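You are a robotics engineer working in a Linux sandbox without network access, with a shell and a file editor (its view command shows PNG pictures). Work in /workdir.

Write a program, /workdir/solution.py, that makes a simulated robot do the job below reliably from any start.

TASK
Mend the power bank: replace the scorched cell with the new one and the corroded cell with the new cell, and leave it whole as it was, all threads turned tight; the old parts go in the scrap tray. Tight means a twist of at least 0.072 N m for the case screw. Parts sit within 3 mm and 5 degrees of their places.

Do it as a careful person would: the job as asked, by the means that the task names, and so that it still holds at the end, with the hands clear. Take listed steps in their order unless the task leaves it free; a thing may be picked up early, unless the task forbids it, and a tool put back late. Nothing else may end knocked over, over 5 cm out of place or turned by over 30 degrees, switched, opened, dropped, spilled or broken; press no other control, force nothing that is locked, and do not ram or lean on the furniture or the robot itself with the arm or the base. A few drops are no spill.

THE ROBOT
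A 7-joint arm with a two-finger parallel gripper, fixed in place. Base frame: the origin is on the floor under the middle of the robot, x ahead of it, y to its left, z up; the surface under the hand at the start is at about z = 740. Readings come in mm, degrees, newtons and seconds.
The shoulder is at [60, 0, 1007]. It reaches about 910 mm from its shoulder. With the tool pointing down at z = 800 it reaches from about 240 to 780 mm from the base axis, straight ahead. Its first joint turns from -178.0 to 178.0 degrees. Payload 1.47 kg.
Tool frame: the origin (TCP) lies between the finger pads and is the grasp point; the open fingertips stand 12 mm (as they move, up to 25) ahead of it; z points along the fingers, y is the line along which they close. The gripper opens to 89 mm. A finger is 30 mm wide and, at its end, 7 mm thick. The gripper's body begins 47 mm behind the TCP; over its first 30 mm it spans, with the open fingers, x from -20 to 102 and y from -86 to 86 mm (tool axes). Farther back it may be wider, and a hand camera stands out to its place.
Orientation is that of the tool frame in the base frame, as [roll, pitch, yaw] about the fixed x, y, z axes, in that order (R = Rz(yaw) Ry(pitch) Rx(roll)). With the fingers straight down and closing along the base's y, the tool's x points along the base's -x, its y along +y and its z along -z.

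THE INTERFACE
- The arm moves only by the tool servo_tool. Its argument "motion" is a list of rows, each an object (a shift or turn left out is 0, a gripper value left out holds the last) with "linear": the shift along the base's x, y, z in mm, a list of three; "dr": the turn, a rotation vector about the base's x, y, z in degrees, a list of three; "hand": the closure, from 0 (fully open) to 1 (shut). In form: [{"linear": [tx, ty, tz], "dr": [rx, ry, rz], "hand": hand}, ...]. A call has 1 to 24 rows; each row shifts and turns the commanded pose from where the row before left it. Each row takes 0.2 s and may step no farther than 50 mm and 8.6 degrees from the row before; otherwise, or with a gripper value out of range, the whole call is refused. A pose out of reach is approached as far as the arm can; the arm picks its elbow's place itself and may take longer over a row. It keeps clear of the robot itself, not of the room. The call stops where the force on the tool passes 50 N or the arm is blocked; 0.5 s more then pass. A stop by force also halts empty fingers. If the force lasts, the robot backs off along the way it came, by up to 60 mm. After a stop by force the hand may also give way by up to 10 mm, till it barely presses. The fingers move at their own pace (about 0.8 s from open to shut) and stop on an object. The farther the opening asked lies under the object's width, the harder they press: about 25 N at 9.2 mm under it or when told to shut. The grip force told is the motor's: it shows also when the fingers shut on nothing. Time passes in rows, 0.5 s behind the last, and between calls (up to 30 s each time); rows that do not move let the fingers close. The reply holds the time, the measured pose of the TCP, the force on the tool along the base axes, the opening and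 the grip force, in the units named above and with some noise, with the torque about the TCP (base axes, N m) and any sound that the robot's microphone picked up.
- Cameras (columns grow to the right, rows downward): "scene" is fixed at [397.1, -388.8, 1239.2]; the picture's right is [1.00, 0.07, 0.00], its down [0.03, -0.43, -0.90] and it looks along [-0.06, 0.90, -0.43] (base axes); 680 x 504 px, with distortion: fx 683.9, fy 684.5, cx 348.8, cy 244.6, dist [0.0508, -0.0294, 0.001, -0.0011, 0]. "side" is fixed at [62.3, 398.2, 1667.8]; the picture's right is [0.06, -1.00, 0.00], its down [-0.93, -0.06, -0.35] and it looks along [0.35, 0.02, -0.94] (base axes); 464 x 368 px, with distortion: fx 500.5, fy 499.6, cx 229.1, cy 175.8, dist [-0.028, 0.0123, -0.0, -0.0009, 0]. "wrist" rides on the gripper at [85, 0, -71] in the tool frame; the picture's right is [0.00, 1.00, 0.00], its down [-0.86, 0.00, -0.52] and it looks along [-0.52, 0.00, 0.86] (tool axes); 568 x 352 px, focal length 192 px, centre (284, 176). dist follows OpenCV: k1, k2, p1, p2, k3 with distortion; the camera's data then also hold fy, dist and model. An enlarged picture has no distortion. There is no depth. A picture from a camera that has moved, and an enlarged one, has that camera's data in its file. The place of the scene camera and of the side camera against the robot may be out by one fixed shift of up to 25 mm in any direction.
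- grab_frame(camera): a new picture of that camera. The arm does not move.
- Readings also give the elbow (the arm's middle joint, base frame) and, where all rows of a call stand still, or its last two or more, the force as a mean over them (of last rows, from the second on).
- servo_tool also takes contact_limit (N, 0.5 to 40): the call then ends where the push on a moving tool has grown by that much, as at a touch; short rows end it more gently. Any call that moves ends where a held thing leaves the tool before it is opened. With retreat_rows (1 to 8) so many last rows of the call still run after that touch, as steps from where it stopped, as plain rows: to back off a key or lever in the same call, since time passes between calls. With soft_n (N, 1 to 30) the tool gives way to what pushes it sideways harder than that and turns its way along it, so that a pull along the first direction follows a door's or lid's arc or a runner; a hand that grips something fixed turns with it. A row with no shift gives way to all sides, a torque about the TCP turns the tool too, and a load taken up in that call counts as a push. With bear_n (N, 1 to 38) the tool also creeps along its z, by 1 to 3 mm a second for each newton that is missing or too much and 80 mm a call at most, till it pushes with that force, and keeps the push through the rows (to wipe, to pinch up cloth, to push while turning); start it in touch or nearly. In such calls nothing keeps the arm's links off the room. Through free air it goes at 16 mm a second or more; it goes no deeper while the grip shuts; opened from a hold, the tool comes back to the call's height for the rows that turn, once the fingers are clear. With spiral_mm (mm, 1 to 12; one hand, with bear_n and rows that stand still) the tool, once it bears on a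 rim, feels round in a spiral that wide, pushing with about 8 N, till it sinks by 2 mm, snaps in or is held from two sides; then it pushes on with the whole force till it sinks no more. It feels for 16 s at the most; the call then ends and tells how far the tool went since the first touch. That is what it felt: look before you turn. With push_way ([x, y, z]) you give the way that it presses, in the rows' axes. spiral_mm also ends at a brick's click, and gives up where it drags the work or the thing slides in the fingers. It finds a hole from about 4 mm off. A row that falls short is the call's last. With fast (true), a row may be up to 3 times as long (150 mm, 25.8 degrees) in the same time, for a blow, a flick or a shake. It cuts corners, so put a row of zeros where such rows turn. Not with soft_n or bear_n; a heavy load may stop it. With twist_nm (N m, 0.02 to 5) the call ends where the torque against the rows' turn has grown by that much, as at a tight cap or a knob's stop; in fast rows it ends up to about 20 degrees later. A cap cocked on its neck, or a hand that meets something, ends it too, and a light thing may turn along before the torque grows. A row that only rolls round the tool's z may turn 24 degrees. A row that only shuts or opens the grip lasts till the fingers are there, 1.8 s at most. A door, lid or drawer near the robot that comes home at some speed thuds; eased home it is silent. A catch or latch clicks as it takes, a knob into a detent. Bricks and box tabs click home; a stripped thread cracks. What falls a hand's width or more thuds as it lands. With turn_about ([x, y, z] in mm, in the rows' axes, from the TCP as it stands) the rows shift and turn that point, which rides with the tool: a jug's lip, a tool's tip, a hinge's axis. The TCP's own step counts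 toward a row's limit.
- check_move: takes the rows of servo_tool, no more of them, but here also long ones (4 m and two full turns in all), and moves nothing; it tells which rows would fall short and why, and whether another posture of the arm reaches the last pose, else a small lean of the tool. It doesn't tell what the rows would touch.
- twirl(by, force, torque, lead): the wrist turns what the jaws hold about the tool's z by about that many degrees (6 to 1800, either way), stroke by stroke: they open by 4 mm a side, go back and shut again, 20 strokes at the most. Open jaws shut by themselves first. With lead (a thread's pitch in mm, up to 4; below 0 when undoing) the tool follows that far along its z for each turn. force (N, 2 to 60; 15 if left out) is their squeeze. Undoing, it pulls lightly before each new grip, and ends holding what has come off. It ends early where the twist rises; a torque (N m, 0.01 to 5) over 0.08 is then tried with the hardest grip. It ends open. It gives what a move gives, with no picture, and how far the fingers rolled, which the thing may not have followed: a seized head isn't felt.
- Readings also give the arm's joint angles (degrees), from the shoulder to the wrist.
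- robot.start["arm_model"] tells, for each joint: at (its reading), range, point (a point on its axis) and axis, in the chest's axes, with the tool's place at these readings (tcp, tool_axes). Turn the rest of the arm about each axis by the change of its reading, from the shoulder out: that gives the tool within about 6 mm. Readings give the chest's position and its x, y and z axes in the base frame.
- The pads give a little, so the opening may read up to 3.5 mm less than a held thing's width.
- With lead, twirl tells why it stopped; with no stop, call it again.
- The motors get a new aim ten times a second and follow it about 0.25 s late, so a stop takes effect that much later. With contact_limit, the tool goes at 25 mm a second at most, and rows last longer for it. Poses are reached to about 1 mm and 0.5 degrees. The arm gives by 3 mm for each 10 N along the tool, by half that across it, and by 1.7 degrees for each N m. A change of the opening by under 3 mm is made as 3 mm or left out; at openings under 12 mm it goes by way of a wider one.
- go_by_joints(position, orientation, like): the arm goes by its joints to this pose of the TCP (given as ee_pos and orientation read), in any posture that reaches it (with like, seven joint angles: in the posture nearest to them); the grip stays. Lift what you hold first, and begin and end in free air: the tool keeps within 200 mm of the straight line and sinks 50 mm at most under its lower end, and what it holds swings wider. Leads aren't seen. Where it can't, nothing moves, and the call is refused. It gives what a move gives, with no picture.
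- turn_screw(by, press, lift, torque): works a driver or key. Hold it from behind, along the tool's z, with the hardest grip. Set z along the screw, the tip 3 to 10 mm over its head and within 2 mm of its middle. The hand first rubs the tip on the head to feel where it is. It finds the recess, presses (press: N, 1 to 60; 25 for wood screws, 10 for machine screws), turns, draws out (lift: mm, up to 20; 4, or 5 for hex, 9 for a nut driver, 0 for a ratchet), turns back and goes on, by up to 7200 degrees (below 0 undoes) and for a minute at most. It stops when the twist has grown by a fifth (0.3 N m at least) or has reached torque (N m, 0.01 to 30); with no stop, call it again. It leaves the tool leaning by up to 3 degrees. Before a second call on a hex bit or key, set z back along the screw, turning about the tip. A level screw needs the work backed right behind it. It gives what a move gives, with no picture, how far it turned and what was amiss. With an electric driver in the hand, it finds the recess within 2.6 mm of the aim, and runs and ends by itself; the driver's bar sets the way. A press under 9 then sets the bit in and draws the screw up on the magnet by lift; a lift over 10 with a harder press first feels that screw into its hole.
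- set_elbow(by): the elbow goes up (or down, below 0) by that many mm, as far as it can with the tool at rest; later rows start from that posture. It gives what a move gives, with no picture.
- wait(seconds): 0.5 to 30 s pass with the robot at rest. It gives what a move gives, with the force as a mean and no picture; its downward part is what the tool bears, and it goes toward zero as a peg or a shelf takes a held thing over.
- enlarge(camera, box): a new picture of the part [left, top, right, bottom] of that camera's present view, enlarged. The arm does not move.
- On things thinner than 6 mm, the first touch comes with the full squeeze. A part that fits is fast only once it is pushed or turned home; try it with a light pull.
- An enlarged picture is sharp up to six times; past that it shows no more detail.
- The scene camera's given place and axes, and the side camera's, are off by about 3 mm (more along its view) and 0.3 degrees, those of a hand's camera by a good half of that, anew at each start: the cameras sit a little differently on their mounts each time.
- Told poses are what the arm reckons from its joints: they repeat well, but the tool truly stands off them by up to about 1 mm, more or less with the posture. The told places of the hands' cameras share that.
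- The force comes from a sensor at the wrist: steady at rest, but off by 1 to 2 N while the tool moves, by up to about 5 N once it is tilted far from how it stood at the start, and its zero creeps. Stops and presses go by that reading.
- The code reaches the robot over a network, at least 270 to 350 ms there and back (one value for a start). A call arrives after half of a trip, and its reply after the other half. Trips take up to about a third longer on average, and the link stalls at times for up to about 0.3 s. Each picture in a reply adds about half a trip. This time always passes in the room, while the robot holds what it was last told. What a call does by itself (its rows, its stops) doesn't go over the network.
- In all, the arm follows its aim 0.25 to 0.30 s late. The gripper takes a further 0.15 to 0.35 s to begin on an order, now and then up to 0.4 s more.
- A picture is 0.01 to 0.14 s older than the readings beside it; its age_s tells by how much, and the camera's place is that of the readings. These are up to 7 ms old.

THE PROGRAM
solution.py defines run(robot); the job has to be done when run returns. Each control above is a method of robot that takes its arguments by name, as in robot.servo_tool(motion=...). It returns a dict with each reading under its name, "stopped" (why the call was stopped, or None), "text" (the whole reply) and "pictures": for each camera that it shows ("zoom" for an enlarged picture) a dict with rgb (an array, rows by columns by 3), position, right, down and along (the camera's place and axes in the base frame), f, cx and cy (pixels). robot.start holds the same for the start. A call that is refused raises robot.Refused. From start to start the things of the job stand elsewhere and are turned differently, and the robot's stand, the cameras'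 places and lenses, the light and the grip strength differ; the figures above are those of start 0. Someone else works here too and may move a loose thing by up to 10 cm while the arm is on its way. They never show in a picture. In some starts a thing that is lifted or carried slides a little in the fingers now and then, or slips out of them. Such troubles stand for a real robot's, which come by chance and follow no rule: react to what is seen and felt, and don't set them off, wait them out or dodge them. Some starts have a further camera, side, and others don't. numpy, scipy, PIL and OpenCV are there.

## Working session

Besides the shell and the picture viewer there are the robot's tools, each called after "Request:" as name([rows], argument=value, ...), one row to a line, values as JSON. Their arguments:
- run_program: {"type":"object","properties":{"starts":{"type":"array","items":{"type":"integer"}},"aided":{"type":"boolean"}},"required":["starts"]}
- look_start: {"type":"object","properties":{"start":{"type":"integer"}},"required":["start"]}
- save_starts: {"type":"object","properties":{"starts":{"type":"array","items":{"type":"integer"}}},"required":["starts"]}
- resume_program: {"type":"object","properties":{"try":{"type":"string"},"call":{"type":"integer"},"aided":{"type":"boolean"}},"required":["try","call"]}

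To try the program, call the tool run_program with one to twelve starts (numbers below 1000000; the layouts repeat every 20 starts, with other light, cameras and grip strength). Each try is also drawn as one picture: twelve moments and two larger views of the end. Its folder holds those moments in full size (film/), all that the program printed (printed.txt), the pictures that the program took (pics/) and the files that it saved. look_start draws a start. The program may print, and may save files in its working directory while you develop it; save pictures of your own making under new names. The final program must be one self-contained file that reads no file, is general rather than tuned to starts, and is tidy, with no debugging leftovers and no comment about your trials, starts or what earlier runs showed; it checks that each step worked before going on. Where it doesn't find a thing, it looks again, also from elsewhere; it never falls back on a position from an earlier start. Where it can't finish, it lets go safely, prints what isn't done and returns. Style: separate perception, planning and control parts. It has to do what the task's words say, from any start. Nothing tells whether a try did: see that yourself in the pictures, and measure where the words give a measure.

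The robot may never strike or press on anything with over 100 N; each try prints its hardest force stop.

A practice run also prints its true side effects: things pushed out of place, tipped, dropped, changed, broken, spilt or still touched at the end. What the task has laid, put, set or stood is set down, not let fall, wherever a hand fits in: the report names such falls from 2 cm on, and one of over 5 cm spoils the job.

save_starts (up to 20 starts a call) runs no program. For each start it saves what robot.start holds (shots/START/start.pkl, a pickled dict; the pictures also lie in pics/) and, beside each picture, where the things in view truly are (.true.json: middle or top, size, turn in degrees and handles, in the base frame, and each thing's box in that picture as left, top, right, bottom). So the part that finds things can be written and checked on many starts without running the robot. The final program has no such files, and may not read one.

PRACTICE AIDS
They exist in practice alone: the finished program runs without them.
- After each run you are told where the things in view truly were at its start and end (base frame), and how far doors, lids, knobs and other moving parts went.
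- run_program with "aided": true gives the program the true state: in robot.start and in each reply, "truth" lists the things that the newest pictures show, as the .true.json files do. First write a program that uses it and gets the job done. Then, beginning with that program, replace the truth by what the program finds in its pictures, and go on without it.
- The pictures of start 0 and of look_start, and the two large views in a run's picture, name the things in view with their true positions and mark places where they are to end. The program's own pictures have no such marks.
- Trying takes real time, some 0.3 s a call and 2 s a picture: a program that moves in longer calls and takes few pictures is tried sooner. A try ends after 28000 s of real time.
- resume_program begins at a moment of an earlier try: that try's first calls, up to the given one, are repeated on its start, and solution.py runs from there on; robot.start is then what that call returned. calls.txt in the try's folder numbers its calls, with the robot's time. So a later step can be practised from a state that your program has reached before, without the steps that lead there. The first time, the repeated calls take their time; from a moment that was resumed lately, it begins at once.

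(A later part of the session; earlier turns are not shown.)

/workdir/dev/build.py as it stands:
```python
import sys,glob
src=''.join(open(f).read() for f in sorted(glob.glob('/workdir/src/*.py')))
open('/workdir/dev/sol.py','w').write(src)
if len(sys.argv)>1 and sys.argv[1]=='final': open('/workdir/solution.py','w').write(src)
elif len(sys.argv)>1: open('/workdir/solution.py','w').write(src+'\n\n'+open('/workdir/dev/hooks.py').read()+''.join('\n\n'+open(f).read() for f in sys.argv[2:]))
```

View /workdir/tmp/a.png

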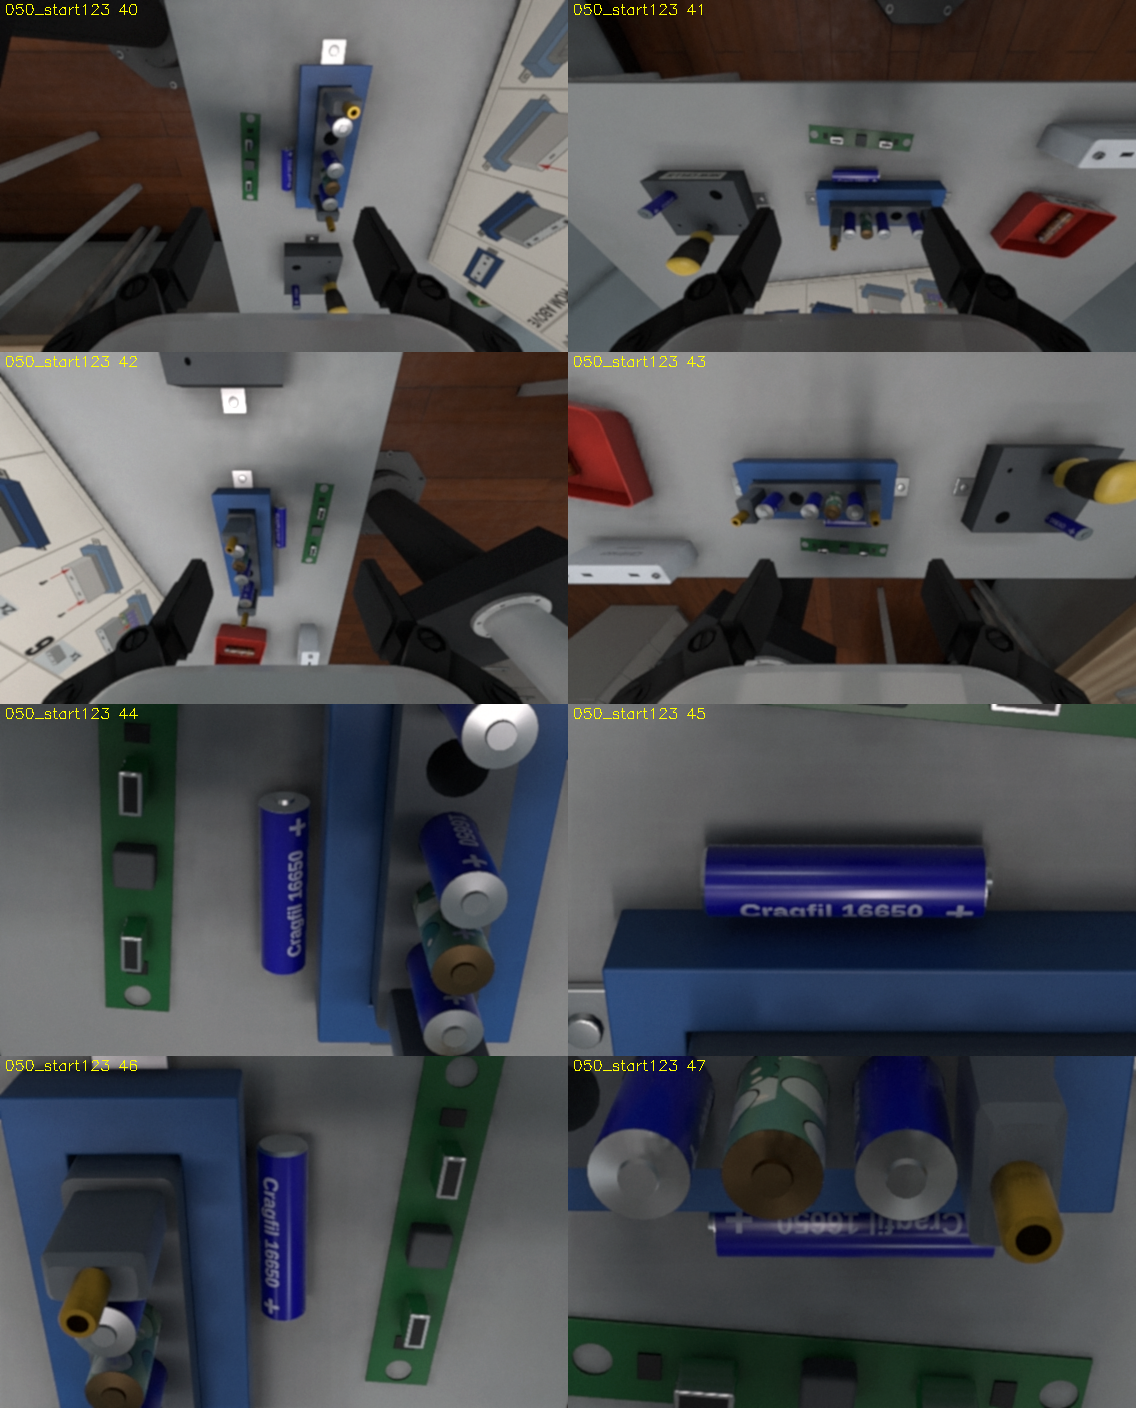

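```bash
cd /workdir && cat tmp/hunts.py; python3 dev/build.py; time python3 tmp/hunts.py '050*' '.' 2>&1 | cut -c1-200
```

```text
import sys,time,re; sys.path.insert(0,'/workdir/dev')
from util import *; import sol; from sol import *
def hunts(pat):
    """(run, part name, first picture numbers of wide circles, close circles with result)"""
    for d in sorted(glob.glob('/workdir/runs/'+pat)):
        if not os.path.exists(d+'/log.txt'): continue
        name=None; buf=[]
        for l in open(d+'/log.txt'):
            m=re.match(r'!!! The (.*?):',l)
            if m: name=m[1]
            m=re.search(r'pic v(\d+) circle<(\w+)',l)
            if m:
                buf.append(int(m[1]))
                if len(buf)==4:
                    if name: yield os.path.basename(d),name,m[2],buf
                    buf=[]
def load(run,name,ns):
    vs=[ldv(f'/workdir/runs/{run}/v{n:03d}.pkl') for n in ns]; b=vs[0].bench
    c=[p for p in b.parts if p.name==name]
    part=next((p for p in c if getattr(p,'lost',False)),c[0] if c else None)
    centre=np.mean([v.tool.nudged((-45,0,0)).p for v in vs],0); centre[2]=max(TABLE+30,part.middle[2] if part and kind=='suspects' else 0)
    return vs,b,part,centre
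if __name__=='__main__':
    seen=set()
    for run,name,kind,ns in hunts(sys.argv[1]):
        if not re.search(sys.argv[2],name): continue
        vs,b,part,centre=load(run,name,ns)
        if part is None: continue
        key=(run,name,kind,tuple(np.round(centre[:2]/25)))
        if key in seen: continue
        seen.add(key)
        t=time.time()
        if kind=='suspects':
            sp=part.spots(vs,centre,b,180,3.0)
            print(run,name,ns[0],'wide ',[(round(s,2),np.round(b.fixture.inv()(p((0,0,part.height/2)))).astype(int).tolist()) for s,p in sp[:3]],'%.1fs'%(time.time()-t),flush=True)
        else:
            sh=[]; f0=sol.fit_pose
            def fp(*a,**k):
                r=f0(*a,**k); sh.append(round(r[1],2)); return r
            s0=part.spots; sc=[]
            def sp(*a):
                r=s0(*a); sc.append(round(r[0][0],2)); return r
            sol.fit_pose=fp; part.spots=sp; p=find_fallen(vs,part,centre,b); sol.fit_pose=f0
            print(run,name,ns[0],'   close',sc,max(sh),p and (np.round(b.fixture.inv()(p((0,0,part.height/2)))).astype(int).tolist(),np.round(b.fixture.R.T@p.R[:,2],2).tolist()),'%.1fs'%(time.time()-t),flush=True)
050_start116 new cell 33 wide  [(0.74, [152, -138, 8])] 1.1s
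050_start116 new cell 37    close [0.98] 0.97 ([152, -138, 9], [0.52, 0.85, 0.0]) 1.5s
050_start116 new cell 43 wide  [(0.11, [-18, -6, 57])] 0.8s
050_start116 new cell 47    close [0.0] 1.0 None 1.5s
050_start116 new cell 52 wide  [(0.08, [-17, -3, 39]), (0.04, [-19, -14, 67])] 0.8s
050_start116 new cell 56    close [-0.04] 0.98 None 1.2s
050_start116 board 65 wide  [(0.61, [-89, -47, 26]), (0.23, [-125, -46, 23]), (0.11, [-58, -52, 20])] 1.1s
050_start116 board 69    close [0.77] 0.99 ([-88, -48, 28], [0.3, -0.02, 0.95]) 3.0s
050_start116 board 75 wide  [(0.71, [-4, -116, 8]), (0.26, [-35, -117, 8]), (0.23, [32, -116, 8])] 1.1s
050_start116 board 79    close [0.82] 0.97 ([-4, -117, 9], [0.0, -0.01, 1.0]) 3.2s
050_start116 cover 87 wide  [(0.99, [269, -120, 28]), (0.55, [329, -120, 28]), (0.54, [209, -120, 28])] 1.3s
050_start116 cover 91    close [0.99] 0.99 ([269, -120, 28], [-0.0, 0.0, 1.0]) 2.3s
050_start117 board 38 wide  [(0.78, [174, -122, 8]), (0.28, [207, -123, 8]), (0.26, [144, -124, 10])] 1.3s
050_start117 board 42    close [0.85] 0.98 ([174, -123, 8], [0.0, 0.0, 1.0]) 3.7s
050_start118 board 15 wide  [(0.6, [0, -46, 7]), (0.19, [31, -46, 8]), (0.18, [-31, -47, 5])] 1.0s
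050_start118 board 19    close [0.71] 0.98 ([-1, -48, 8], [0.0, 0.0, 1.0]) 2.8s
050_start118 board 44 wide  [(0.7, [1, -112, 8]), (0.26, [-30, -113, 9]), (0.22, [32, -112, 11])] 1.1s
050_start118 board 48    close [0.82] 0.95 ([0, -113, 9], [0.0, -0.01, 1.0]) 3.4s
050_start118 cover 56 wide  [(0.96, [-272, -74, 28]), (0.5, [-212, -75, 28]), (0.49, [-332, -74, 28])] 1.3s
050_start118 cover 60    close [1.0] 1.0 ([-272, -74, 28], [-0.0, -0.0, 1.0]) 2.3s
050_start118 screwdriver 71 wide  [(0.52, [165, 9, 20]), (0.13, [159, -18, 55])] 0.7s
050_start118 screwdriver 75    close [0.49] 0.96 ([165, 9, 16], [-0.12, 0.99, 0.06]) 1.6s
050_start118 screwdriver 79 wide  [(0.58, [164, 9, 21]), (-0.01, [168, -18, 55])] 0.5s
050_start118 screwdriver 83    close [0.68] 0.99 ([165, 9, 17], [-0.11, 0.99, 0.07]) 2.1s
050_start118 screwdriver 87 wide  [(0.6, [167, 9, 23]), (0.08, [163, -14, 58])] 0.5s
050_start118 screwdriver 99    close [0.68] 0.99 ([165, 9, 17], [-0.11, 0.99, 0.07]) 2.1s
050_start119 board 38 wide  [(0.7, [-310, -120, 8]), (0.29, [-280, -123, 9]), (0.21, [-341, -122, 10])] 1.0s
050_start119 board 42    close [0.82] 0.95 ([-309, -121, 8], [0.0, -0.0, 1.0]) 2.8s
050_start119 cover 51 wide  [(0.8, [274, -117, 28]), (0.3, [334, -119, 28]), (0.26, [215, -120, 28])] 1.2s
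050_start119 cover 55    close [1.0] 1.0 ([274, -117, 28], [0.0, -0.0, 1.0]) 2.3s
050_start119 screwdriver 66 wide  [(-1.0, [174, -9, 39]), (-1.0, [292, -20, 114]), (-1.0, [332, -31, 52])] 0.9s
050_start119 screwdriver 70    close [-1.0] 0.21 None 1.5s
050_start119 screwdriver 74 wide  [(-0.91, [-17, -184, 60]), (-0.97, [-26, -170, 24]), (-1.0, [2, 27, 43])] 0.9s
050_start119 screwdriver 78 wide  [(-1.0, [-15, -31, 125]), (-1.0, [-262, 174, 50]), (-1.0, [-251, 4, 121])] 0.9s
050_start119 screwdriver 82 wide  [(-0.86, [207, 150, 133]), (-0.98, [177, 107, 113]), (-1.02, [191, 120, 152])] 0.5s
050_start120 board 15 wide  [(0.78, [3, -26, 47]), (0.4, [-28, -22, 38]), (0.29, [39, -22, 44])] 1.2s
050_start120 board 19    close [0.85] 1.0 ([1, -25, 48], [-0.0, -0.02, 1.0]) 3.3s
050_start120 board 23 wide  [(0.75, [2, -25, 48]), (0.36, [-30, -25, 48])] 1.1s
050_start120 board 27    close [0.85] 0.99 ([1, -25, 48], [0.0, -0.01, 1.0]) 3.3s
050_start121 board 38 wide  [(0.71, [163, -122, 8]), (0.26, [194, -121, 8]), (0.23, [132, -122, 12])] 1.1s
050_start121 board 42    close [0.84] 0.96 ([162, -121, 9], [0.0, -0.0, 1.0]) 3.3s
050_start121 cover 51 wide  [(0.95, [-272, -101, 28]), (0.56, [-332, -101, 28]), (0.53, [-213, -101, 28])] 1.3s
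050_start121 cover 55    close [0.98] 0.98 ([-272, -101, 28], [-0.0, 0.0, 1.0]) 2.4s
050_start121 screwdriver 70 wide  [(0.66, [99, -103, 17]), (0.08, [119, -102, 56])] 0.6s
050_start121 screwdriver 74    close [0.73] 0.99 ([98, -102, 14], [-0.99, 0.07, 0.12]) 2.2s
050_start121 screwdriver 81 wide  [(0.67, [249, 82, 19])] 0.5s
050_start121 screwdriver 85    close [0.82] 0.93 ([248, 81, 14], [-0.97, -0.17, 0.16]) 2.1s
050_start121 screwdriver 89 wide  [(0.0, [288, 140, 18]), (-0.35, [273, 130, 34]), (-0.5, [282, 132, 36])] 0.7s
050_start121 screwdriver 97 wide  [(-0.76, [146, -5, 68]), (-0.78, [176, 8, 101]), (-0.88, [193, 19, 62])] 0.7s
050_start121 screwdriver 101 wide  [(-0.84, [-221, 55, 60]), (-0.87, [-221, 49, 61]), (-0.87, [-190, 34, 69])] 0.7s
050_start121 screwdriver 105 wide  [(-0.07, [256, 168, 24]), (-0.25, [283, 125, 31]), (-0.51, [228, 199, 24])] 0.7s
050_start122 board 40 wide  [(0.69, [173, -122, 8]), (0.25, [142, -122, 10]), (0.24, [203, -123, 9])] 1.4s
050_start122 board 44    close [0.86] 0.96 ([173, -123, 9], [0.0, -0.02, 1.0]) 3.6s
050_start122 screwdriver 61 wide  [(0.31, [-87, -62, 20]), (-0.18, [-108, -27, 22])] 0.8s
050_start122 screwdriver 65    close [-0.67] 0.25 None 1.1s
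050_start122 screwdriver 69    close [0.76] 0.99 ([-88, -64, 16], [0.63, -0.77, 0.12]) 2.2s
050_start123 board 15 wide  [(0.65, [27, -79, 8]), (0.22, [-4, -80, 8]), (0.22, [57, -79, 10])] 1.0s
050_start123 board 19    close [0.82] 0.9 ([27, -80, 9], [0.0, -0.01, 1.0]) 3.1s
050_start123 scorched cell 27 wide  [(0.8, [-148, -79, 9]), (0.29, [-86, -185, 38]), (0.11, [-32, -263, 44])] 3.9s
050_start123 scorched cell 31    close [0.98] 0.9 ([-146, -79, 9], [0.85, 0.53, 0.0]) 2.0s
050_start123 new cell 40 wide  [(0.73, [35, -45, 16])] 1.0s
050_start123 new cell 44    close [0.79] 0.56 None 1.6s
050_start123 new cell 48    close [-0.0] 0.56 None 0.9s
050_start123 new cell 52 wide  [(0.82, [33, -46, 15])] 0.9s
050_start123 new cell 60 wide  [(-0.03, [-2, -4, 52]), (-0.03, [-77, -81, 104])] 0.6s
050_start123 new cell 64 wide  [(0.57, [36, -45, 16])] 0.8s
050_start123 new cell 68    close [0.77] 0.48 None 1.6s
050_start124 board 15 wide  [(0.71, [-1, -58, 7]), (0.28, [30, -58, 8]), (0.19, [-38, -59, 9])] 1.0s
050_start124 board 19    close [0.81] 1.0 ([1, -59, 8], [-0.0, 0.0, 1.0]) 2.9s
050_start124 scorched cell 27 wide  [(0.88, [-173, -45, 9]), (0.25, [-429, -78, 81])] 3.4s
050_start124 scorched cell 31    close [0.97] 0.92 ([-173, -45, 9], [0.98, -0.21, -0.01]) 1.7s
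050_start124 new cell 48 wide  [(0.77, [167, -92, 11])] 1.0s
050_start124 new cell 52    close [0.74] 0.99 ([167, -93, 9], [1.0, -0.06, 0.0]) 1.4s
050_start124 new cell 58 wide  [(0.1, [-23, -12, 66]), (-0.02, [-43, 0, 42])] 0.8s
050_start124 new cell 62    close [0.0] 0.99 None 1.4s
050_start124 new cell 81 wide  [(0.11, [-17, 3, 48])] 1.0s
050_start124 new cell 85    close [0.11] 0.55 None 0.8s
050_start124 board 90 wide  [(0.62, [0, -62, 10]), (0.17, [31, -58, 7]), (0.17, [-31, -59, 6])] 1.1s
050_start124 board 100 wide  [(0.72, [-2, -114, 8]), (0.25, [-33, -114, 5]), (0.22, [31, -115, 9])] 1.1s
050_start124 board 104    close [0.82] 0.99 ([-2, -114, 8], [-0.0, 0.0, 1.0]) 3.2s
050_start124 cover 113 wide  [(0.93, [228, -118, 28]), (0.49, [168, -119, 28]), (0.28, [288, -122, 28])] 1.3s
050_start124 cover 117    close [0.99] 0.99 ([228, -119, 28], [-0.0, 0.0, 1.0]) 2.4s
050_start124 screwdriver 131 wide  [(0.0, [244, 167, 32]), (-0.07, [243, 124, 31]), (-0.27, [232, 81, 65])] 0.7s
050_start124 screwdriver 135    close [-0.13] 0.41 None 1.7s
050_start124 screwdriver 139 wide  [(-1.0, [162, 35, 113]), (-1.0, [45, -72, 38]), (-1.0, [-125, -21, 129])] 0.9s
050_start124 screwdriver 143 wide  [(-0.56, [-19, 35, 103]), (-0.6, [8, 4, 127]), (-0.62, [37, -6, 148])] 0.5s
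050_start124 screwdriver 147 wide  [(0.02, [220, 115, 44]), (-0.11, [221, 115, 42]), (-0.48, [235, 116, 46])] 0.7s
050_start125 board 15 wide  [(0.7, [25, -76, 8]), (0.25, [-5, -78, 7]), (0.25, [57, -78, 9])] 1.1s
050_start125 board 19    close [0.82] 0.94 ([26, -77, 8], [-0.0, -0.0, 1.0]) 3.2s
050_start125 board 54 wide  [(0.71, [27, -114, 8]), (0.22, [62, -114, 8]), (0.22, [-5, -116, 9])] 1.1s
050_start125 board 58    close [0.81] 0.97 ([28, -114, 8], [-0.0, 0.0, 1.0]) 3.1s
050_start125 cover 66 wide  [(0.91, [-272, -87, 28]), (0.47, [-332, -87, 28]), (0.46, [-212, -87, 28])] 1.2s
050_start125 cover 70    close [0.99] 0.99 ([-272, -87, 28], [0.0, -0.0, 1.0]) 2.3s
050_start126 scorched cell 21 wide  [(0.79, [-233, -36, 41]), (0.25, [-431, -74, 80]), (0.06, [-304, -112, 116])] 4.2s
050_start126 scorched cell 25    close [0.97] 0.98 ([-232, -36, 33], [0.0, 0.0, 1.0]) 1.8s
050_start126 screwdriver 56 wide  [(-0.27, [136, 152, 34]), (-0.35, [83, 120, 52])] 0.8s
050_start126 screwdriver 60    close [-0.55] 0.33 None 1.3s
050_start126 screwdriver 64 wide  [(-0.31, [89, 61, 94]), (-0.57, [37, 77, 112]), (-0.58, [115, 55, 137])] 0.9s
050_start126 screwdriver 68 wide  [(-0.65, [-186, 55, 150]), (-0.87, [-198, 78, 120]), (-0.87, [-153, 34, 176])] 0.6s
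050_start126 screwdriver 72 wide  [(-0.17, [125, 105, 45]), (-0.53, [87, 93, 27]), (-0.57, [129, 110, 41])] 0.6s
050_start127 screwdriver 49 wide  [(0.51, [111, -69, 20]), (-0.03, [132, -64, 57])] 0.6s
050_start127 screwdriver 53    close [-0.38] 0.25 None 1.4s
050_start127 screwdriver 57    close [0.69] 0.97 ([111, -69, 15], [-0.99, -0.05, 0.12]) 2.2s
real	2m44.383s
user	3m14.022s
sys	0m3.436s
```

```bash
cd /workdir && ls && wc -l src/*.py && awk 'length>120 {print FILENAME": "FNR}' src/*.py && cat dev/build.py
```

```text
dev
log.txt
pics
runs
shots
solution.py
src
src_028
src_038
src_047
src_050
src_old
start0
tmp
  221 src/a_geometry.py
  318 src/b_vision.py
  422 src/c_finders.py
  289 src/d_planning.py
  191 src/e_control.py
  546 src/f_skills.py
   86 src/g_job.py
 2073 total
src/c_finders.py: 377
import sys,glob
src=''.join(open(f).read() for f in sorted(glob.glob('/workdir/src/*.py')))
open('/workdir/dev/sol.py','w').write(src)
if len(sys.argv)>1 and sys.argv[1]=='final': open('/workdir/solution.py','w').write(src)
elif len(sys.argv)>1: open('/workdir/solution.py','w').write(src+'\n\n'+open('/workdir/dev/hooks.py').read()+''.join('\n\n'+open(f).read() for f in sys.argv[2:]))
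```

```bash
cd /workdir && cat src/a_geometry.py src/b_vision.py
```

```text
"""Mends the power bank: opens it, changes the two bad cells, closes it and tightens its screws.

The file has five parts: geometry, perception, planning, control and the job itself.
Lengths are in mm, angles in degrees, forces in N and torques in N m.
"""
from contextlib import suppress
from functools import cache
from itertools import product

import cv2
import numpy as np
from scipy.ndimage import gaussian_filter1d, map_coordinates, maximum_filter1d
from scipy.spatial.transform import Rotation


class Trouble(Exception):
    """A step that cannot be finished."""


class Setback(Exception):
    """A step that went wrong and can be tried again."""


class Stuck(Trouble):
    """A part that does not come away by a light pull."""


# ======================================================================================================================
# Geometry
# ======================================================================================================================

UP = np.array([0.0, 0.0, 1.0])


def turn(vector):
    """Rotation matrix of a rotation vector."""
    return Rotation.from_rotvec(np.array(vector, float), degrees=True).as_matrix()


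def turn_of(matrix):
    return Rotation.from_matrix(matrix).as_rotvec(degrees=True)


def length(v):
    return float(np.linalg.norm(v))


def unit(v):
    v = np.asarray(v, float)
    return v / np.maximum(np.linalg.norm(v, axis=-1, keepdims=True), 1e-9)


def wrap(angle, period=360.0):
    return (angle + period / 2) % period - period / 2


def bearing(v):
    return float(np.degrees(np.arctan2(v[1], v[0])))


class Pose:
    """A rigid frame: origin p and axes R (columns). Calling it maps points out of the frame."""

    def __init__(self, p=(0, 0, 0), R=None):
        self.p = np.array(p, float)
        self.R = np.eye(3) if R is None else np.array(R, float)

    @staticmethod
    def level(p, yaw):
        return Pose(p, turn([0, 0, yaw]))

    @staticmethod
    def down(p, yaw):
        """The tool with its fingers straight down and its camera towards yaw."""
        return Pose(p, turn([0, 0, yaw]) @ turn([180, 0, 0]))

    @staticmethod
    def pointing(p, way):
        """The frame with x along this way and y level."""
        return Pose.level(p, bearing(way)).nudged((0, 0, 0), (0, -np.degrees(np.arcsin(unit(way)[2])), 0))

    @staticmethod
    def rod(p, way):
        """The frame with z along this way and y level."""
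        return Pose.pointing(p, way).nudged((0, 0, 0), (0, 90, 0))

    def __call__(self, points):
        return np.asarray(points, float) @ self.R.T + self.p

    def __mul__(self, other):
        return Pose(self(other.p), self.R @ other.R)

    def inv(self):
        return Pose(-self.R.T @ self.p, self.R.T)

    def shifted(self, d):
        """Moved along the outer frame's axes."""
        return Pose(self.p + d, self.R)

    def raised(self, dz):
        return self.shifted(dz * UP)

    def at_height(self, z):
        return self.raised(z - self.p[2])

    def nudged(self, shift, spin=(0, 0, 0)):
        """Moved and turned in its own axes."""
        return self * Pose(shift, turn(spin))

    def along(self, yaw):
        """Turned by half a turn round its own z, if that brings it nearer to this yaw."""
        return self if abs(wrap(self.yaw - yaw)) <= 90 else self.nudged((0, 0, 0), (0, 0, 180))

    def swung(self, spin, about):
        """Turned in the outer frame's axes round a point."""
        R = turn(spin)
        return Pose(about + R @ (self.p - about), R @ self.R)

    @property
    def yaw(self):
        return bearing(self.R[:, 0])

    @property
    def tilt(self):
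        """How far z is from the vertical, up or down."""
        return float(np.degrees(np.arccos(min(1.0, abs(self.R[2, 2])))))

    def near(self, other, distance, angle):
        return length(self.p - other.p) <= distance and length(turn_of(self.R @ other.R.T)) <= angle

    def stands(self, within=5.0):
        return self.R[2, 2] > 0 and self.tilt < within


class Box:
    """A block between two corners in a frame."""

    def __init__(self, pose, low, high):
        self.pose, self.low, self.high = pose, np.array(low, float), np.array(high, float)

    @staticmethod
    def upright(pose, half, top, foot=0.0):
        return Box(pose, (-half[0], -half[1], foot), (half[0], half[1], top))

    def skin(self, step=1e3):
        """Points on its faces, no more than step apart: by default its corners."""
        axes = [np.linspace(a, b, int((b - a) / step) + 2) for a, b in zip(self.low, self.high)]
        points = np.stack(np.meshgrid(*axes), -1).reshape(-1, 3)
        return self.pose(points[((points == self.low) | (points == self.high)).any(1)])

    def distance(self, points):
        """How far the points are from it, seen from above."""
        local = self.pose.inv()(points)
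        return np.linalg.norm(((local - np.clip(local, self.low, self.high)) @ self.pose.R.T)[:, :2], axis=1)

    def hides(self, eye, points):
        into = self.pose.inv()
        start = into(eye)
        way = into(points) - start
        way[np.abs(way) < 1e-9] = 1e-9
        a, b = (self.low - start) / way, (self.high - start) / way
        enter, leave = np.minimum(a, b).max(-1), np.maximum(a, b).min(-1)
        return (enter < leave) & (leave > 0) & (enter < 1 - 0.7 / np.linalg.norm(way, axis=-1))


# The robot.
SHOULDER = np.array([60.0, 0.0, 1007.0])
TABLE = 740.0
WIDEST = 88.9
WRIST_BEHIND, WRIST_ASIDE, WRIST_NEAREST, STRETCH = 247.0, 76.0, 200.0, 632.0
CAMERA = Pose((85, 0, -71), np.array([(0, 1, 0), (-0.856, 0, -0.517), (-0.517, 0, 0.856)]).T)

# The power bank, in a frame on the table under its middle: x along it, y away from the robot.
FIXTURE_HALF, FIXTURE_TOP, LUG = (87.5, 33.7), 26.2, (21.0, 12.0, 5.0)
DECK, COVER_TOP = 40.0, 96.0
CASE_HALF = (69.5, 16.0)
POST_HALF, POST_TOP = (7.5, 12.0), 76.0
STANDOFF_TOP, STANDOFF_RADIUS = 92.0, 4.0
SCREWS = (-59.4, 59.4)
SOCKETS = (-42.4, -21.2, 0.0, 21.2, 42.4)
SOCKET_FLOOR = 10.0

# The loose parts, each in a frame at the middle of its underside.
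COVER_HALF, COVER_HEIGHT = (69.45, 15.75), 56.0
PORT, PORT_HALF = 30.0, (6.5, 2.6)
BOARD_HALF, BOARD_THICKNESS, BOARD_HEIGHT, BOARD_HOLE = (66.0, 12.0), 1.6, 15.0, 5.3
COIL_WIDTH, PORT_WIDTH = 14.0, 14.0
CELL_RADIUS, CELL_HEM, CELL_SHOULDER, CELL_LENGTH = 8.0, 1.8, 63.1, 65.0
HEAD_WIDTH, HEAD_HEIGHT, RECESS, PITCH, THREAD = 9.0, 4.0, 2.3, 0.8, 4.85
DRIVER_LENGTH, SHANK_LENGTH, SHANK_RADIUS, HANDLE_WIDTH = 96.0, 43.0, 2.9, 33.0
COLLAR, COLLAR_RADIUS, CAP = 54.0, 13.3, 87.0

# The holder and the tray, each in a frame on the table under its middle.
HOLDER_HALF, HOLDER_TOP, HOLDER_FLOOR = (60.0, 50.0), 30.0, 4.0
CELL_HOLES, DRIVER_HOLE = ((-30, -28), (30, -28)), (0, 28)
TRAY_HALF, TRAY_TOP, TRAY_FLOOR = (65.0, 50.0), 30.0, 2.0


def finger_tip(gap):
    """How far the fingertips stand ahead of the TCP at this opening."""
    return float(np.interp(gap, (0, 9, 24, 40, 55, 70, WIDEST), (24.3, 25.2, 25.2, 24.2, 22.4, 19.0, 12.0)))


def gripper_boxes(tool, gap):
    """Boxes round the fingers, their linkage and the gripper's body."""
    g, tip = gap / 2, finger_tip(gap)
    boxes = [Box(tool, (-30, -53, -85), (30, 53, -46)), Box(tool, (-58, -55, -250), (36, 55, -85))]
    for s in (-1, 1):
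        for thickness, back, front in ((7.5, 24, 0), (14, 48, 7), (21, 60, 44), (37, 72, 56), (53, 120, 66)):
            ys = s * g, s * (g + thickness)
            boxes.append(Box(tool, (-16.5, min(ys), tip - back), (16.5, max(ys), tip - front)))
    return boxes


@cache
def hand_points(gap):
    """Points all over the hand, its camera and the wrist, in the tool's frame."""
    boxes = gripper_boxes(Pose(), gap) + [Box(Pose(), (36, -17, -145), (110, 17, -62))]
    return np.vstack([box.skin(6) for box in boxes] + [Box.upright(Pose(), (70, 70), -190, -310).skin(30)])


# ======================================================================================================================
# Perception: pictures, outlines and the two ways of matching them
# ======================================================================================================================

CUES = {
    'light': (1 / 3, 1 / 3, 1 / 3),
    'dark': (-1 / 3, -1 / 3, -1 / 3),
    'blue': (-1.0, 0.0, 1.0),
    'green': (-0.6, 1.0, -0.4),
    'yellow': (0.6, 0.4, -1.0),
    'red': (1.0, -0.6, -0.4),
    'any': (0.0, 0.0, 0.0),
}


def ramp(value, low, high):
    return np.clip((value - low) / (high - low), 0, 1)


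def evidence(rgb, colour):
    """From 0 to 1: how surely white-balanced pixels have this colour."""
    (r, g, b), light = np.moveaxis(rgb, -1, 0), rgb.mean(-1)

    def over(one, other):
        return (one - other) / (one + other + 0.03)

    return {
        'blue': lambda: ramp(over(b, r), 0.15, 0.28),
        'navy': lambda: ramp(over(b, g), 0.1, 0.2) * ramp((r - g) / (np.abs(b - r) + 0.01), -0.27, -0.17),
        'brown': lambda: ramp(over(r, b), 0.1, 0.22),
        'red': lambda: ramp(over(r, g), 0.27, 0.37),
        'dull': lambda: np.maximum(ramp(over(g, 0.85 * b + 0.15 * r), 0.015, 0.04) * ramp(-light, -0.85, -0.65),
                                   ramp(over(g, (r + b) / 2), 0.015, 0.035)),
        'green': lambda: ramp(over(g, r), 0.03, 0.09) * ramp(over(g, b), 0.02, 0.06),
        'teal': lambda: ramp(over(g, r), 0.07, 0.13) * ramp(over(g, b), -0.09, -0.03),
        'yellow': lambda: ramp(over(g, b), 0.2, 0.32) * ramp(over(g, r), -0.2, -0.14),
        'black': lambda: ramp(-light, -0.6, -0.35),
        'dark': lambda: ramp(-light, -0.9, -0.3) * ramp(-np.abs(over(b, r)), -0.25, -0.15),
    }[colour]()


class Outline:
    """Points on edges, each with its tangent, its outward way and the colour step across it."""

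    def __init__(self, points, tangents, outward, cue):
        self.points = np.asarray(points, float).reshape(-1, 3)
        self.tangents, self.outward, self.cue = (
            np.broadcast_to(np.asarray(a, float), self.points.shape)
            for a in (tangents, outward, CUES[cue] if isinstance(cue, str) else cue))

    def parts(self):
        return self.points, self.tangents, self.outward, self.cue

    def __add__(self, other):
        return Outline(*(np.vstack(pair) for pair in zip(self.parts(), other.parts())))

    def __getitem__(self, keep):
        return Outline(*(a[keep] for a in self.parts()))

    def facing(self, eye, towards=True):
        return self[((self.outward * (eye - self.points)).sum(1) > 0) == towards]


def joined(outlines):
    return Outline(*(np.vstack(parts) for parts in zip(*(outline.parts() for outline in outlines))))


def segment(a, b, outward, cue, step=2.0):
    a, b = np.array(a, float), np.array(b, float)
    n = max(2, int(length(b - a) / step))
    return Outline(a + np.outer((np.arange(n) + 0.5) / n, b - a), unit(b - a), outward, cue)


def rectangle(centre, half, cue, trim=1.0, step=2.0):
    (x, y, z), (a, b) = centre, half
    return joined(segment((x - a + trim, y + s * b, z), (x + a - trim, y + s * b, z), (0, s, 0), cue, step)
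                  + segment((x + s * a, y - b + trim, z), (x + s * a, y + b - trim, z), (s, 0, 0), cue, step)
                  for s in (-1, 1))


def circle(centre, radius, cue, n=24):
    a = np.arange(n) * 2 * np.pi / n
    outward = np.stack([np.cos(a), np.sin(a), 0 * a], 1)
    return Outline(centre + radius * outward, np.cross(UP, outward), outward, cue)


def rings(radius, heights, n=4):
    return np.vstack([circle((0, 0, z), radius, 'any', n).points for z in heights])


def flanks(foot, height, radius, eye, cue, step=2.0):
    """The two sides of an upright cylinder as seen from eye."""
    foot = np.array(foot, float)
    sight = (eye - foot) * [1, 1, 0]
    angle = np.degrees(np.arccos(min(1.0, radius / max(length(sight), 1e-6))))
    ways = [turn([0, 0, s * angle]) @ unit(sight) for s in (-1, 1)]
    return joined(segment(foot + radius * w, foot + radius * w + height * UP, w, cue, step) for w in ways)


def told_camera(picture):
    axes = np.array([picture['right'], picture['down'], picture['along']]).T
    return Pose(picture['position'], Rotation.from_matrix(axes).as_matrix())


class View:
    """A picture, white-balanced so that the bare table is 1, with its camera and the boxes that block its sight."""

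    def __init__(self, picture, camera, white=None, boxes=(), tool=None):
        self.camera, self.boxes, self.tool = camera, list(boxes), tool
        self.f = picture['f']
        self.centre = np.array([picture['cx'], picture['cy']]) - 0.5
        self.k = picture.get('dist', (0, 0))[:2]
        self.raw = np.asarray(picture['rgb'], np.float32)
        if white is None:
            brightness = self.raw.sum(-1)
            white = np.median(self.raw[brightness >= np.percentile(brightness, 65)], axis=0)
        self.rgb = self.raw / np.maximum(white, 1)
        self.size = np.array(self.raw.shape[1::-1])

    def project(self, points, camera=None):
        local = (camera or self.camera).inv()(points)
        flat = local[..., :2] / np.maximum(local[..., 2:], 1e-3)
        r2 = np.minimum((flat ** 2).sum(-1, keepdims=True), 1.0)
        return self.centre + self.f * flat * (1 + self.k[0] * r2 + self.k[1] * r2 ** 2)

    def shows(self, points, boxes=()):
        pixels = self.project(points)
        seen = np.all((pixels > 2) & (pixels < self.size - 3), axis=-1)
        for box in self.boxes + list(boxes):
            seen[seen] = ~box.hides(self.camera.p, points[seen])
        return seen

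    def colours(self, pixels, image=None):
        image = self.rgb if image is None else image
        where = [pixels[..., 1], pixels[..., 0]]
        return np.stack([map_coordinates(image[..., c], where, order=1, mode='nearest') for c in range(3)], -1)

    def from_above(self, centre, radius, step):
        """The level plane through centre as a map: its points, their colours and which of them are in sight."""
        axis = np.arange(-radius, radius + step / 2, step)
        points = np.stack(np.meshgrid(axis, axis, [0.0]), -1)[:, :, 0] + centre
        spread = 0.4 * step * self.f / length(centre - self.camera.p)
        smooth = cv2.GaussianBlur(self.rgb, (0, 0), max(0.5, spread))
        return points, self.colours(self.project(points), smooth), self.shows(points)

    def blobs(self, colour, near, step):
        """The evidence for a colour, with print and gloss filled in and without areas too wide for a loose part."""
        scale = self.f / length(near - self.camera.p)
        small, wide = (np.ones((2 * int(size * scale / 2) + 1,) * 2) for size in (6, 55))
        image = cv2.morphologyEx(evidence(self.rgb, colour).astype(np.float32), cv2.MORPH_CLOSE, small)
        return cv2.GaussianBlur(cv2.morphologyEx(image, cv2.MORPH_TOPHAT, wide), (0, 0), max(0.5, 0.3 * step * scale))

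    def normals(self, pose, outline):
        """Pixels of the outline's points and its outward normals there."""
        pixels = self.project(pose(outline.points))
        along = unit(self.project(pose(outline.points + 0.1 * outline.tangents)) - pixels)
        normal = np.stack([-along[:, 1], along[:, 0]], 1)
        outward = self.project(pose(outline.points + 0.1 * outline.outward)) - pixels
        return pixels, normal * np.where((normal * outward).sum(1) < 0, -1, 1)[:, None]

    def edges(self, pose, outline, reach):
        """The best colour step within reach of each outline point: its pixel, normal, weight and pixels per mm."""
        pixels, normal = self.normals(pose, outline)
        scale = self.f / np.linalg.norm(pose(outline.points) - self.camera.p, axis=1)
        span = np.maximum(reach * scale, 1.5)
        steps = np.arange(-2 * np.ceil(span.max()) - 6, 2 * np.ceil(span.max()) + 7) / 2
        line = pixels[:, None] + steps[None, :, None] * normal[:, None]
        side = np.stack([-normal[:, 1], normal[:, 0]], 1)[:, None]
        profile = sum(self.colours(line + k * side) for k in (-1, 0, 1)) / 3
        slope = -2 * gaussian_filter1d(profile, 1.8, axis=1, order=1, mode='nearest')
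        strength = np.where(outline.cue.any(1)[:, None], (slope * outline.cue[:, None]).sum(-1),
                            np.sqrt((slope ** 2).mean(-1)))
        peak = (strength >= np.roll(strength, 1, 1)) & (strength >= np.roll(strength, -1, 1))
        near = np.clip(1 - 0.6 * (steps / span[:, None]) ** 2, 0, 1) * (np.abs(steps) <= span[:, None])
        merit = np.sqrt(np.maximum(strength, 0)) * near * peak
        best = np.clip(merit.argmax(1), 1, len(steps) - 2)
        before, top, after = (strength[np.arange(len(best)), best + k] for k in (-1, 0, 1))
        offset = steps[best] + 0.25 * np.clip((before - after) / np.minimum(before - 2 * top + after, -1e-9), -1, 1)
        weight = ramp(top, 0.006, 0.026) * (merit.max(1) > 0)
        return pixels + offset[:, None] * normal, normal, weight, scale


def fit(place, sigma, reaches):
    """Fits outlines to the edges in pictures by the parameters x, each of them held to 0 by its sigma.

    place(x) lists (view, camera, pose, outline, boxes that hide it). Returns x and the share of edge points met.
    """
    sigma = np.array(sigma, float)
    x = np.zeros(len(sigma))
    share = 0.0
    for reach in reaches:
        found = {}
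        for k, (view, camera, pose, outline, boxes) in enumerate(place(x)):
            view.camera = camera
            outline = outline[view.shows(pose(outline.points), boxes)]
            if len(outline.points):
                found[k] = (outline.points, *view.edges(pose, outline, reach))
        if sum(len(f[0]) for f in found.values()) < 8:
            return x, 0.0

        def misses(x):
            placed = place(x)
            return np.concatenate([
                ((placed[k][0].project(placed[k][2](points), placed[k][1]) - pixels) * normal).sum(1) / scale
                for k, (points, pixels, normal, _, scale) in found.items()])

        weight = np.concatenate([f[3] for f in found.values()])
        miss = misses(x)
        slope = np.stack([(misses(x + 0.01 * e) - miss) / 0.01 for e in np.eye(len(x))], 1)
        for _ in range(4):
            w = np.sqrt(weight / (1 + (miss / (0.3 * reach)) ** 2)) / 0.4
            x = x - np.linalg.lstsq(np.vstack([slope * w[:, None], np.diag(1 / sigma)]),
                                    np.concatenate([miss * w, x / sigma]), rcond=None)[0]
            miss = misses(x)
        share = float(np.mean((np.abs(miss) < reach) & (weight > 0.2)))
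    return x, share


def fit_pose(views, guess, model, sigma, reaches=(3.0, 1.5, 0.8, 0.6), pivot=None, boxes=()):
    """Refines a thing's pose. model(eye) gives its outline; sigma holds three shifts and three turns of the pivot."""
    outlines = [model(guess.inv()(view.camera.p)) for view in views]
    pivot = pivot or guess
    rest = pivot.inv() * guess

    def pose(x):
        return pivot.nudged(x[:3], x[3:]) * rest

    x, share = fit(lambda x: [(v, v.camera, pose(x), o, boxes) for v, o in zip(views, outlines)], sigma, reaches)
    return pose(x), share


def search(views, centre, radius, colour, pattern, size, step=2.0, yaws=range(0, 180, 3), count=1):
    """The best places, within radius of centre and at its height, for a pattern of one colour: (score, pose) each.

    pattern(x, y) is above 0 where the colour belongs and below 0 where it must not be; size is its radius.
    """
    maps = [view.from_above(np.asarray(centre, float), radius + size, step) for view in views]
    points = maps[0][0]
    found = np.mean([evidence(rgb, colour) * seen for _, rgb, seen in maps], 0).astype(np.float32)
    axis = np.arange(-np.ceil(size / step), np.ceil(size / step) + 1) * step
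    x, y = np.meshgrid(axis, axis)
    scores = []
    for yaw in np.radians(yaws):
        signs = pattern(x * np.cos(yaw) + y * np.sin(yaw), y * np.cos(yaw) - x * np.sin(yaw))
        kernel = (signs > 0) / np.sum(signs > 0) - (signs < 0) / np.sum(signs < 0)
        scores.append(cv2.filter2D(found, -1, kernel.astype(np.float32), borderType=cv2.BORDER_CONSTANT))
    best = np.where(np.linalg.norm(points - centre, axis=-1) <= radius, np.max(scores, 0), -1)
    places = []
    for _ in range(count):
        i, j = np.unravel_index(best.argmax(), best.shape)
        places.append((float(best[i, j]), Pose.level(points[i, j], yaws[int(np.argmax([s[i, j] for s in scores]))])))
        best[np.linalg.norm(points - points[i, j], axis=-1) < size] = -1
    return places


def slab(half, rim, hollow=(0, 0)):
    """The pattern of a rectangle with a bare rim round it, and its radius."""
    def pattern(x, y):
        beyond = np.maximum(np.abs(x) - half[0], np.abs(y) - half[1])
        inside = (beyond <= 0) & ((np.abs(x) >= hollow[0]) | (np.abs(y) >= hollow[1]))
        return 1.0 * inside - ((beyond > 0) & (beyond <= rim))
    return pattern, length(np.add(half, rim))


class Cloud:
    """For each point in the space over the table, from -1 to 1: how well the pictures agree that it has a colour.

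    A picture has no say on what the boxes hide in it, and none for the colour where one of the alike lies behind.
    """

    def __init__(self, views, centre, radius, step, colour, boxes, alike):
        self.low, self.step = np.array([centre[0] - radius, centre[1] - radius, TABLE - 6]), step
        shape = (np.array([2 * radius, 2 * radius, max(125, centre[2] + 60 - TABLE)]) / step).astype(int)
        self.points = self.low + step * np.indices(shape).reshape(3, -1).T
        found = [map_coordinates(view.blobs(colour, centre, step), view.project(self.points).T[::-1], order=1)
                 for view in views]
        likely = np.sum(found, 0) > 0.8
        points, votes = self.points[likely], np.where(likely, 0.0, -1.0)
        for view, share in zip(views, found):
            vote, eye = (2 * share[likely] - 1) * view.shows(points, boxes), view.camera.p
            for box in alike:
                vote[vote > 0] *= ~box.hides(eye, 3 * points[vote > 0] - 2 * eye)
            votes[likely] += vote / len(views)
        self.votes = votes.reshape(shape)

    def at(self, points):
        return map_coordinates(self.votes, np.moveaxis((points - self.low) / self.step, -1, 0), order=1, cval=-1)

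    def match(self, marks, blanks, corners):
        """Poses over the table that put the marks on the colour and the blanks off it: (score, pose), best first."""
        def merit(p, R):
            on, off, ends = (p[:, None] + (a - middle) @ R.transpose(0, 2, 1) for a in (marks, blanks, corners))
            sunk = np.maximum(TABLE - 3 - ends[..., 2].min(1), 0)
            return self.at(on).mean(1) - np.maximum(self.at(off), 0).mean(1) - 0.02 * sunk

        def jitter(size):
            return random.normal(0, size, (len(p), 3)) * random.random((len(p), 1))

        random, middle, n = np.random.default_rng(0), marks.mean(0), 4000
        weight = np.maximum(self.votes.ravel(), 1e-4) ** 2
        p = self.points[random.choice(len(weight), n, p=weight / weight.sum())]
        R = turn(random.uniform(-180, 180, (n, 1)) * UP) @ turn(jitter(70))
        p = p - np.einsum('nij,nj->ni', R, random.choice(marks, n) - middle)
        score = merit(p, R)
        for size in 0.97 ** np.arange(90):
            keep = np.argsort(-score)[:max(250, int(0.9 * len(score)))]
            p, R, score = p[keep], R[keep], score[keep]
            shifted, swung = p + jitter(8 * size), turn(jitter(20 * size)) @ R
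            new = merit(shifted, swung)
            better = new > score
            p[better], R[better], score[better] = shifted[better], swung[better], new[better]
        found = []
        for k in np.argsort(-score):
            if all(length(p[k] - pose(middle)) > 30 for _, pose in found):
                found.append((float(score[k]), Pose(p[k] - R[k] @ middle, R[k])))
        return found
```

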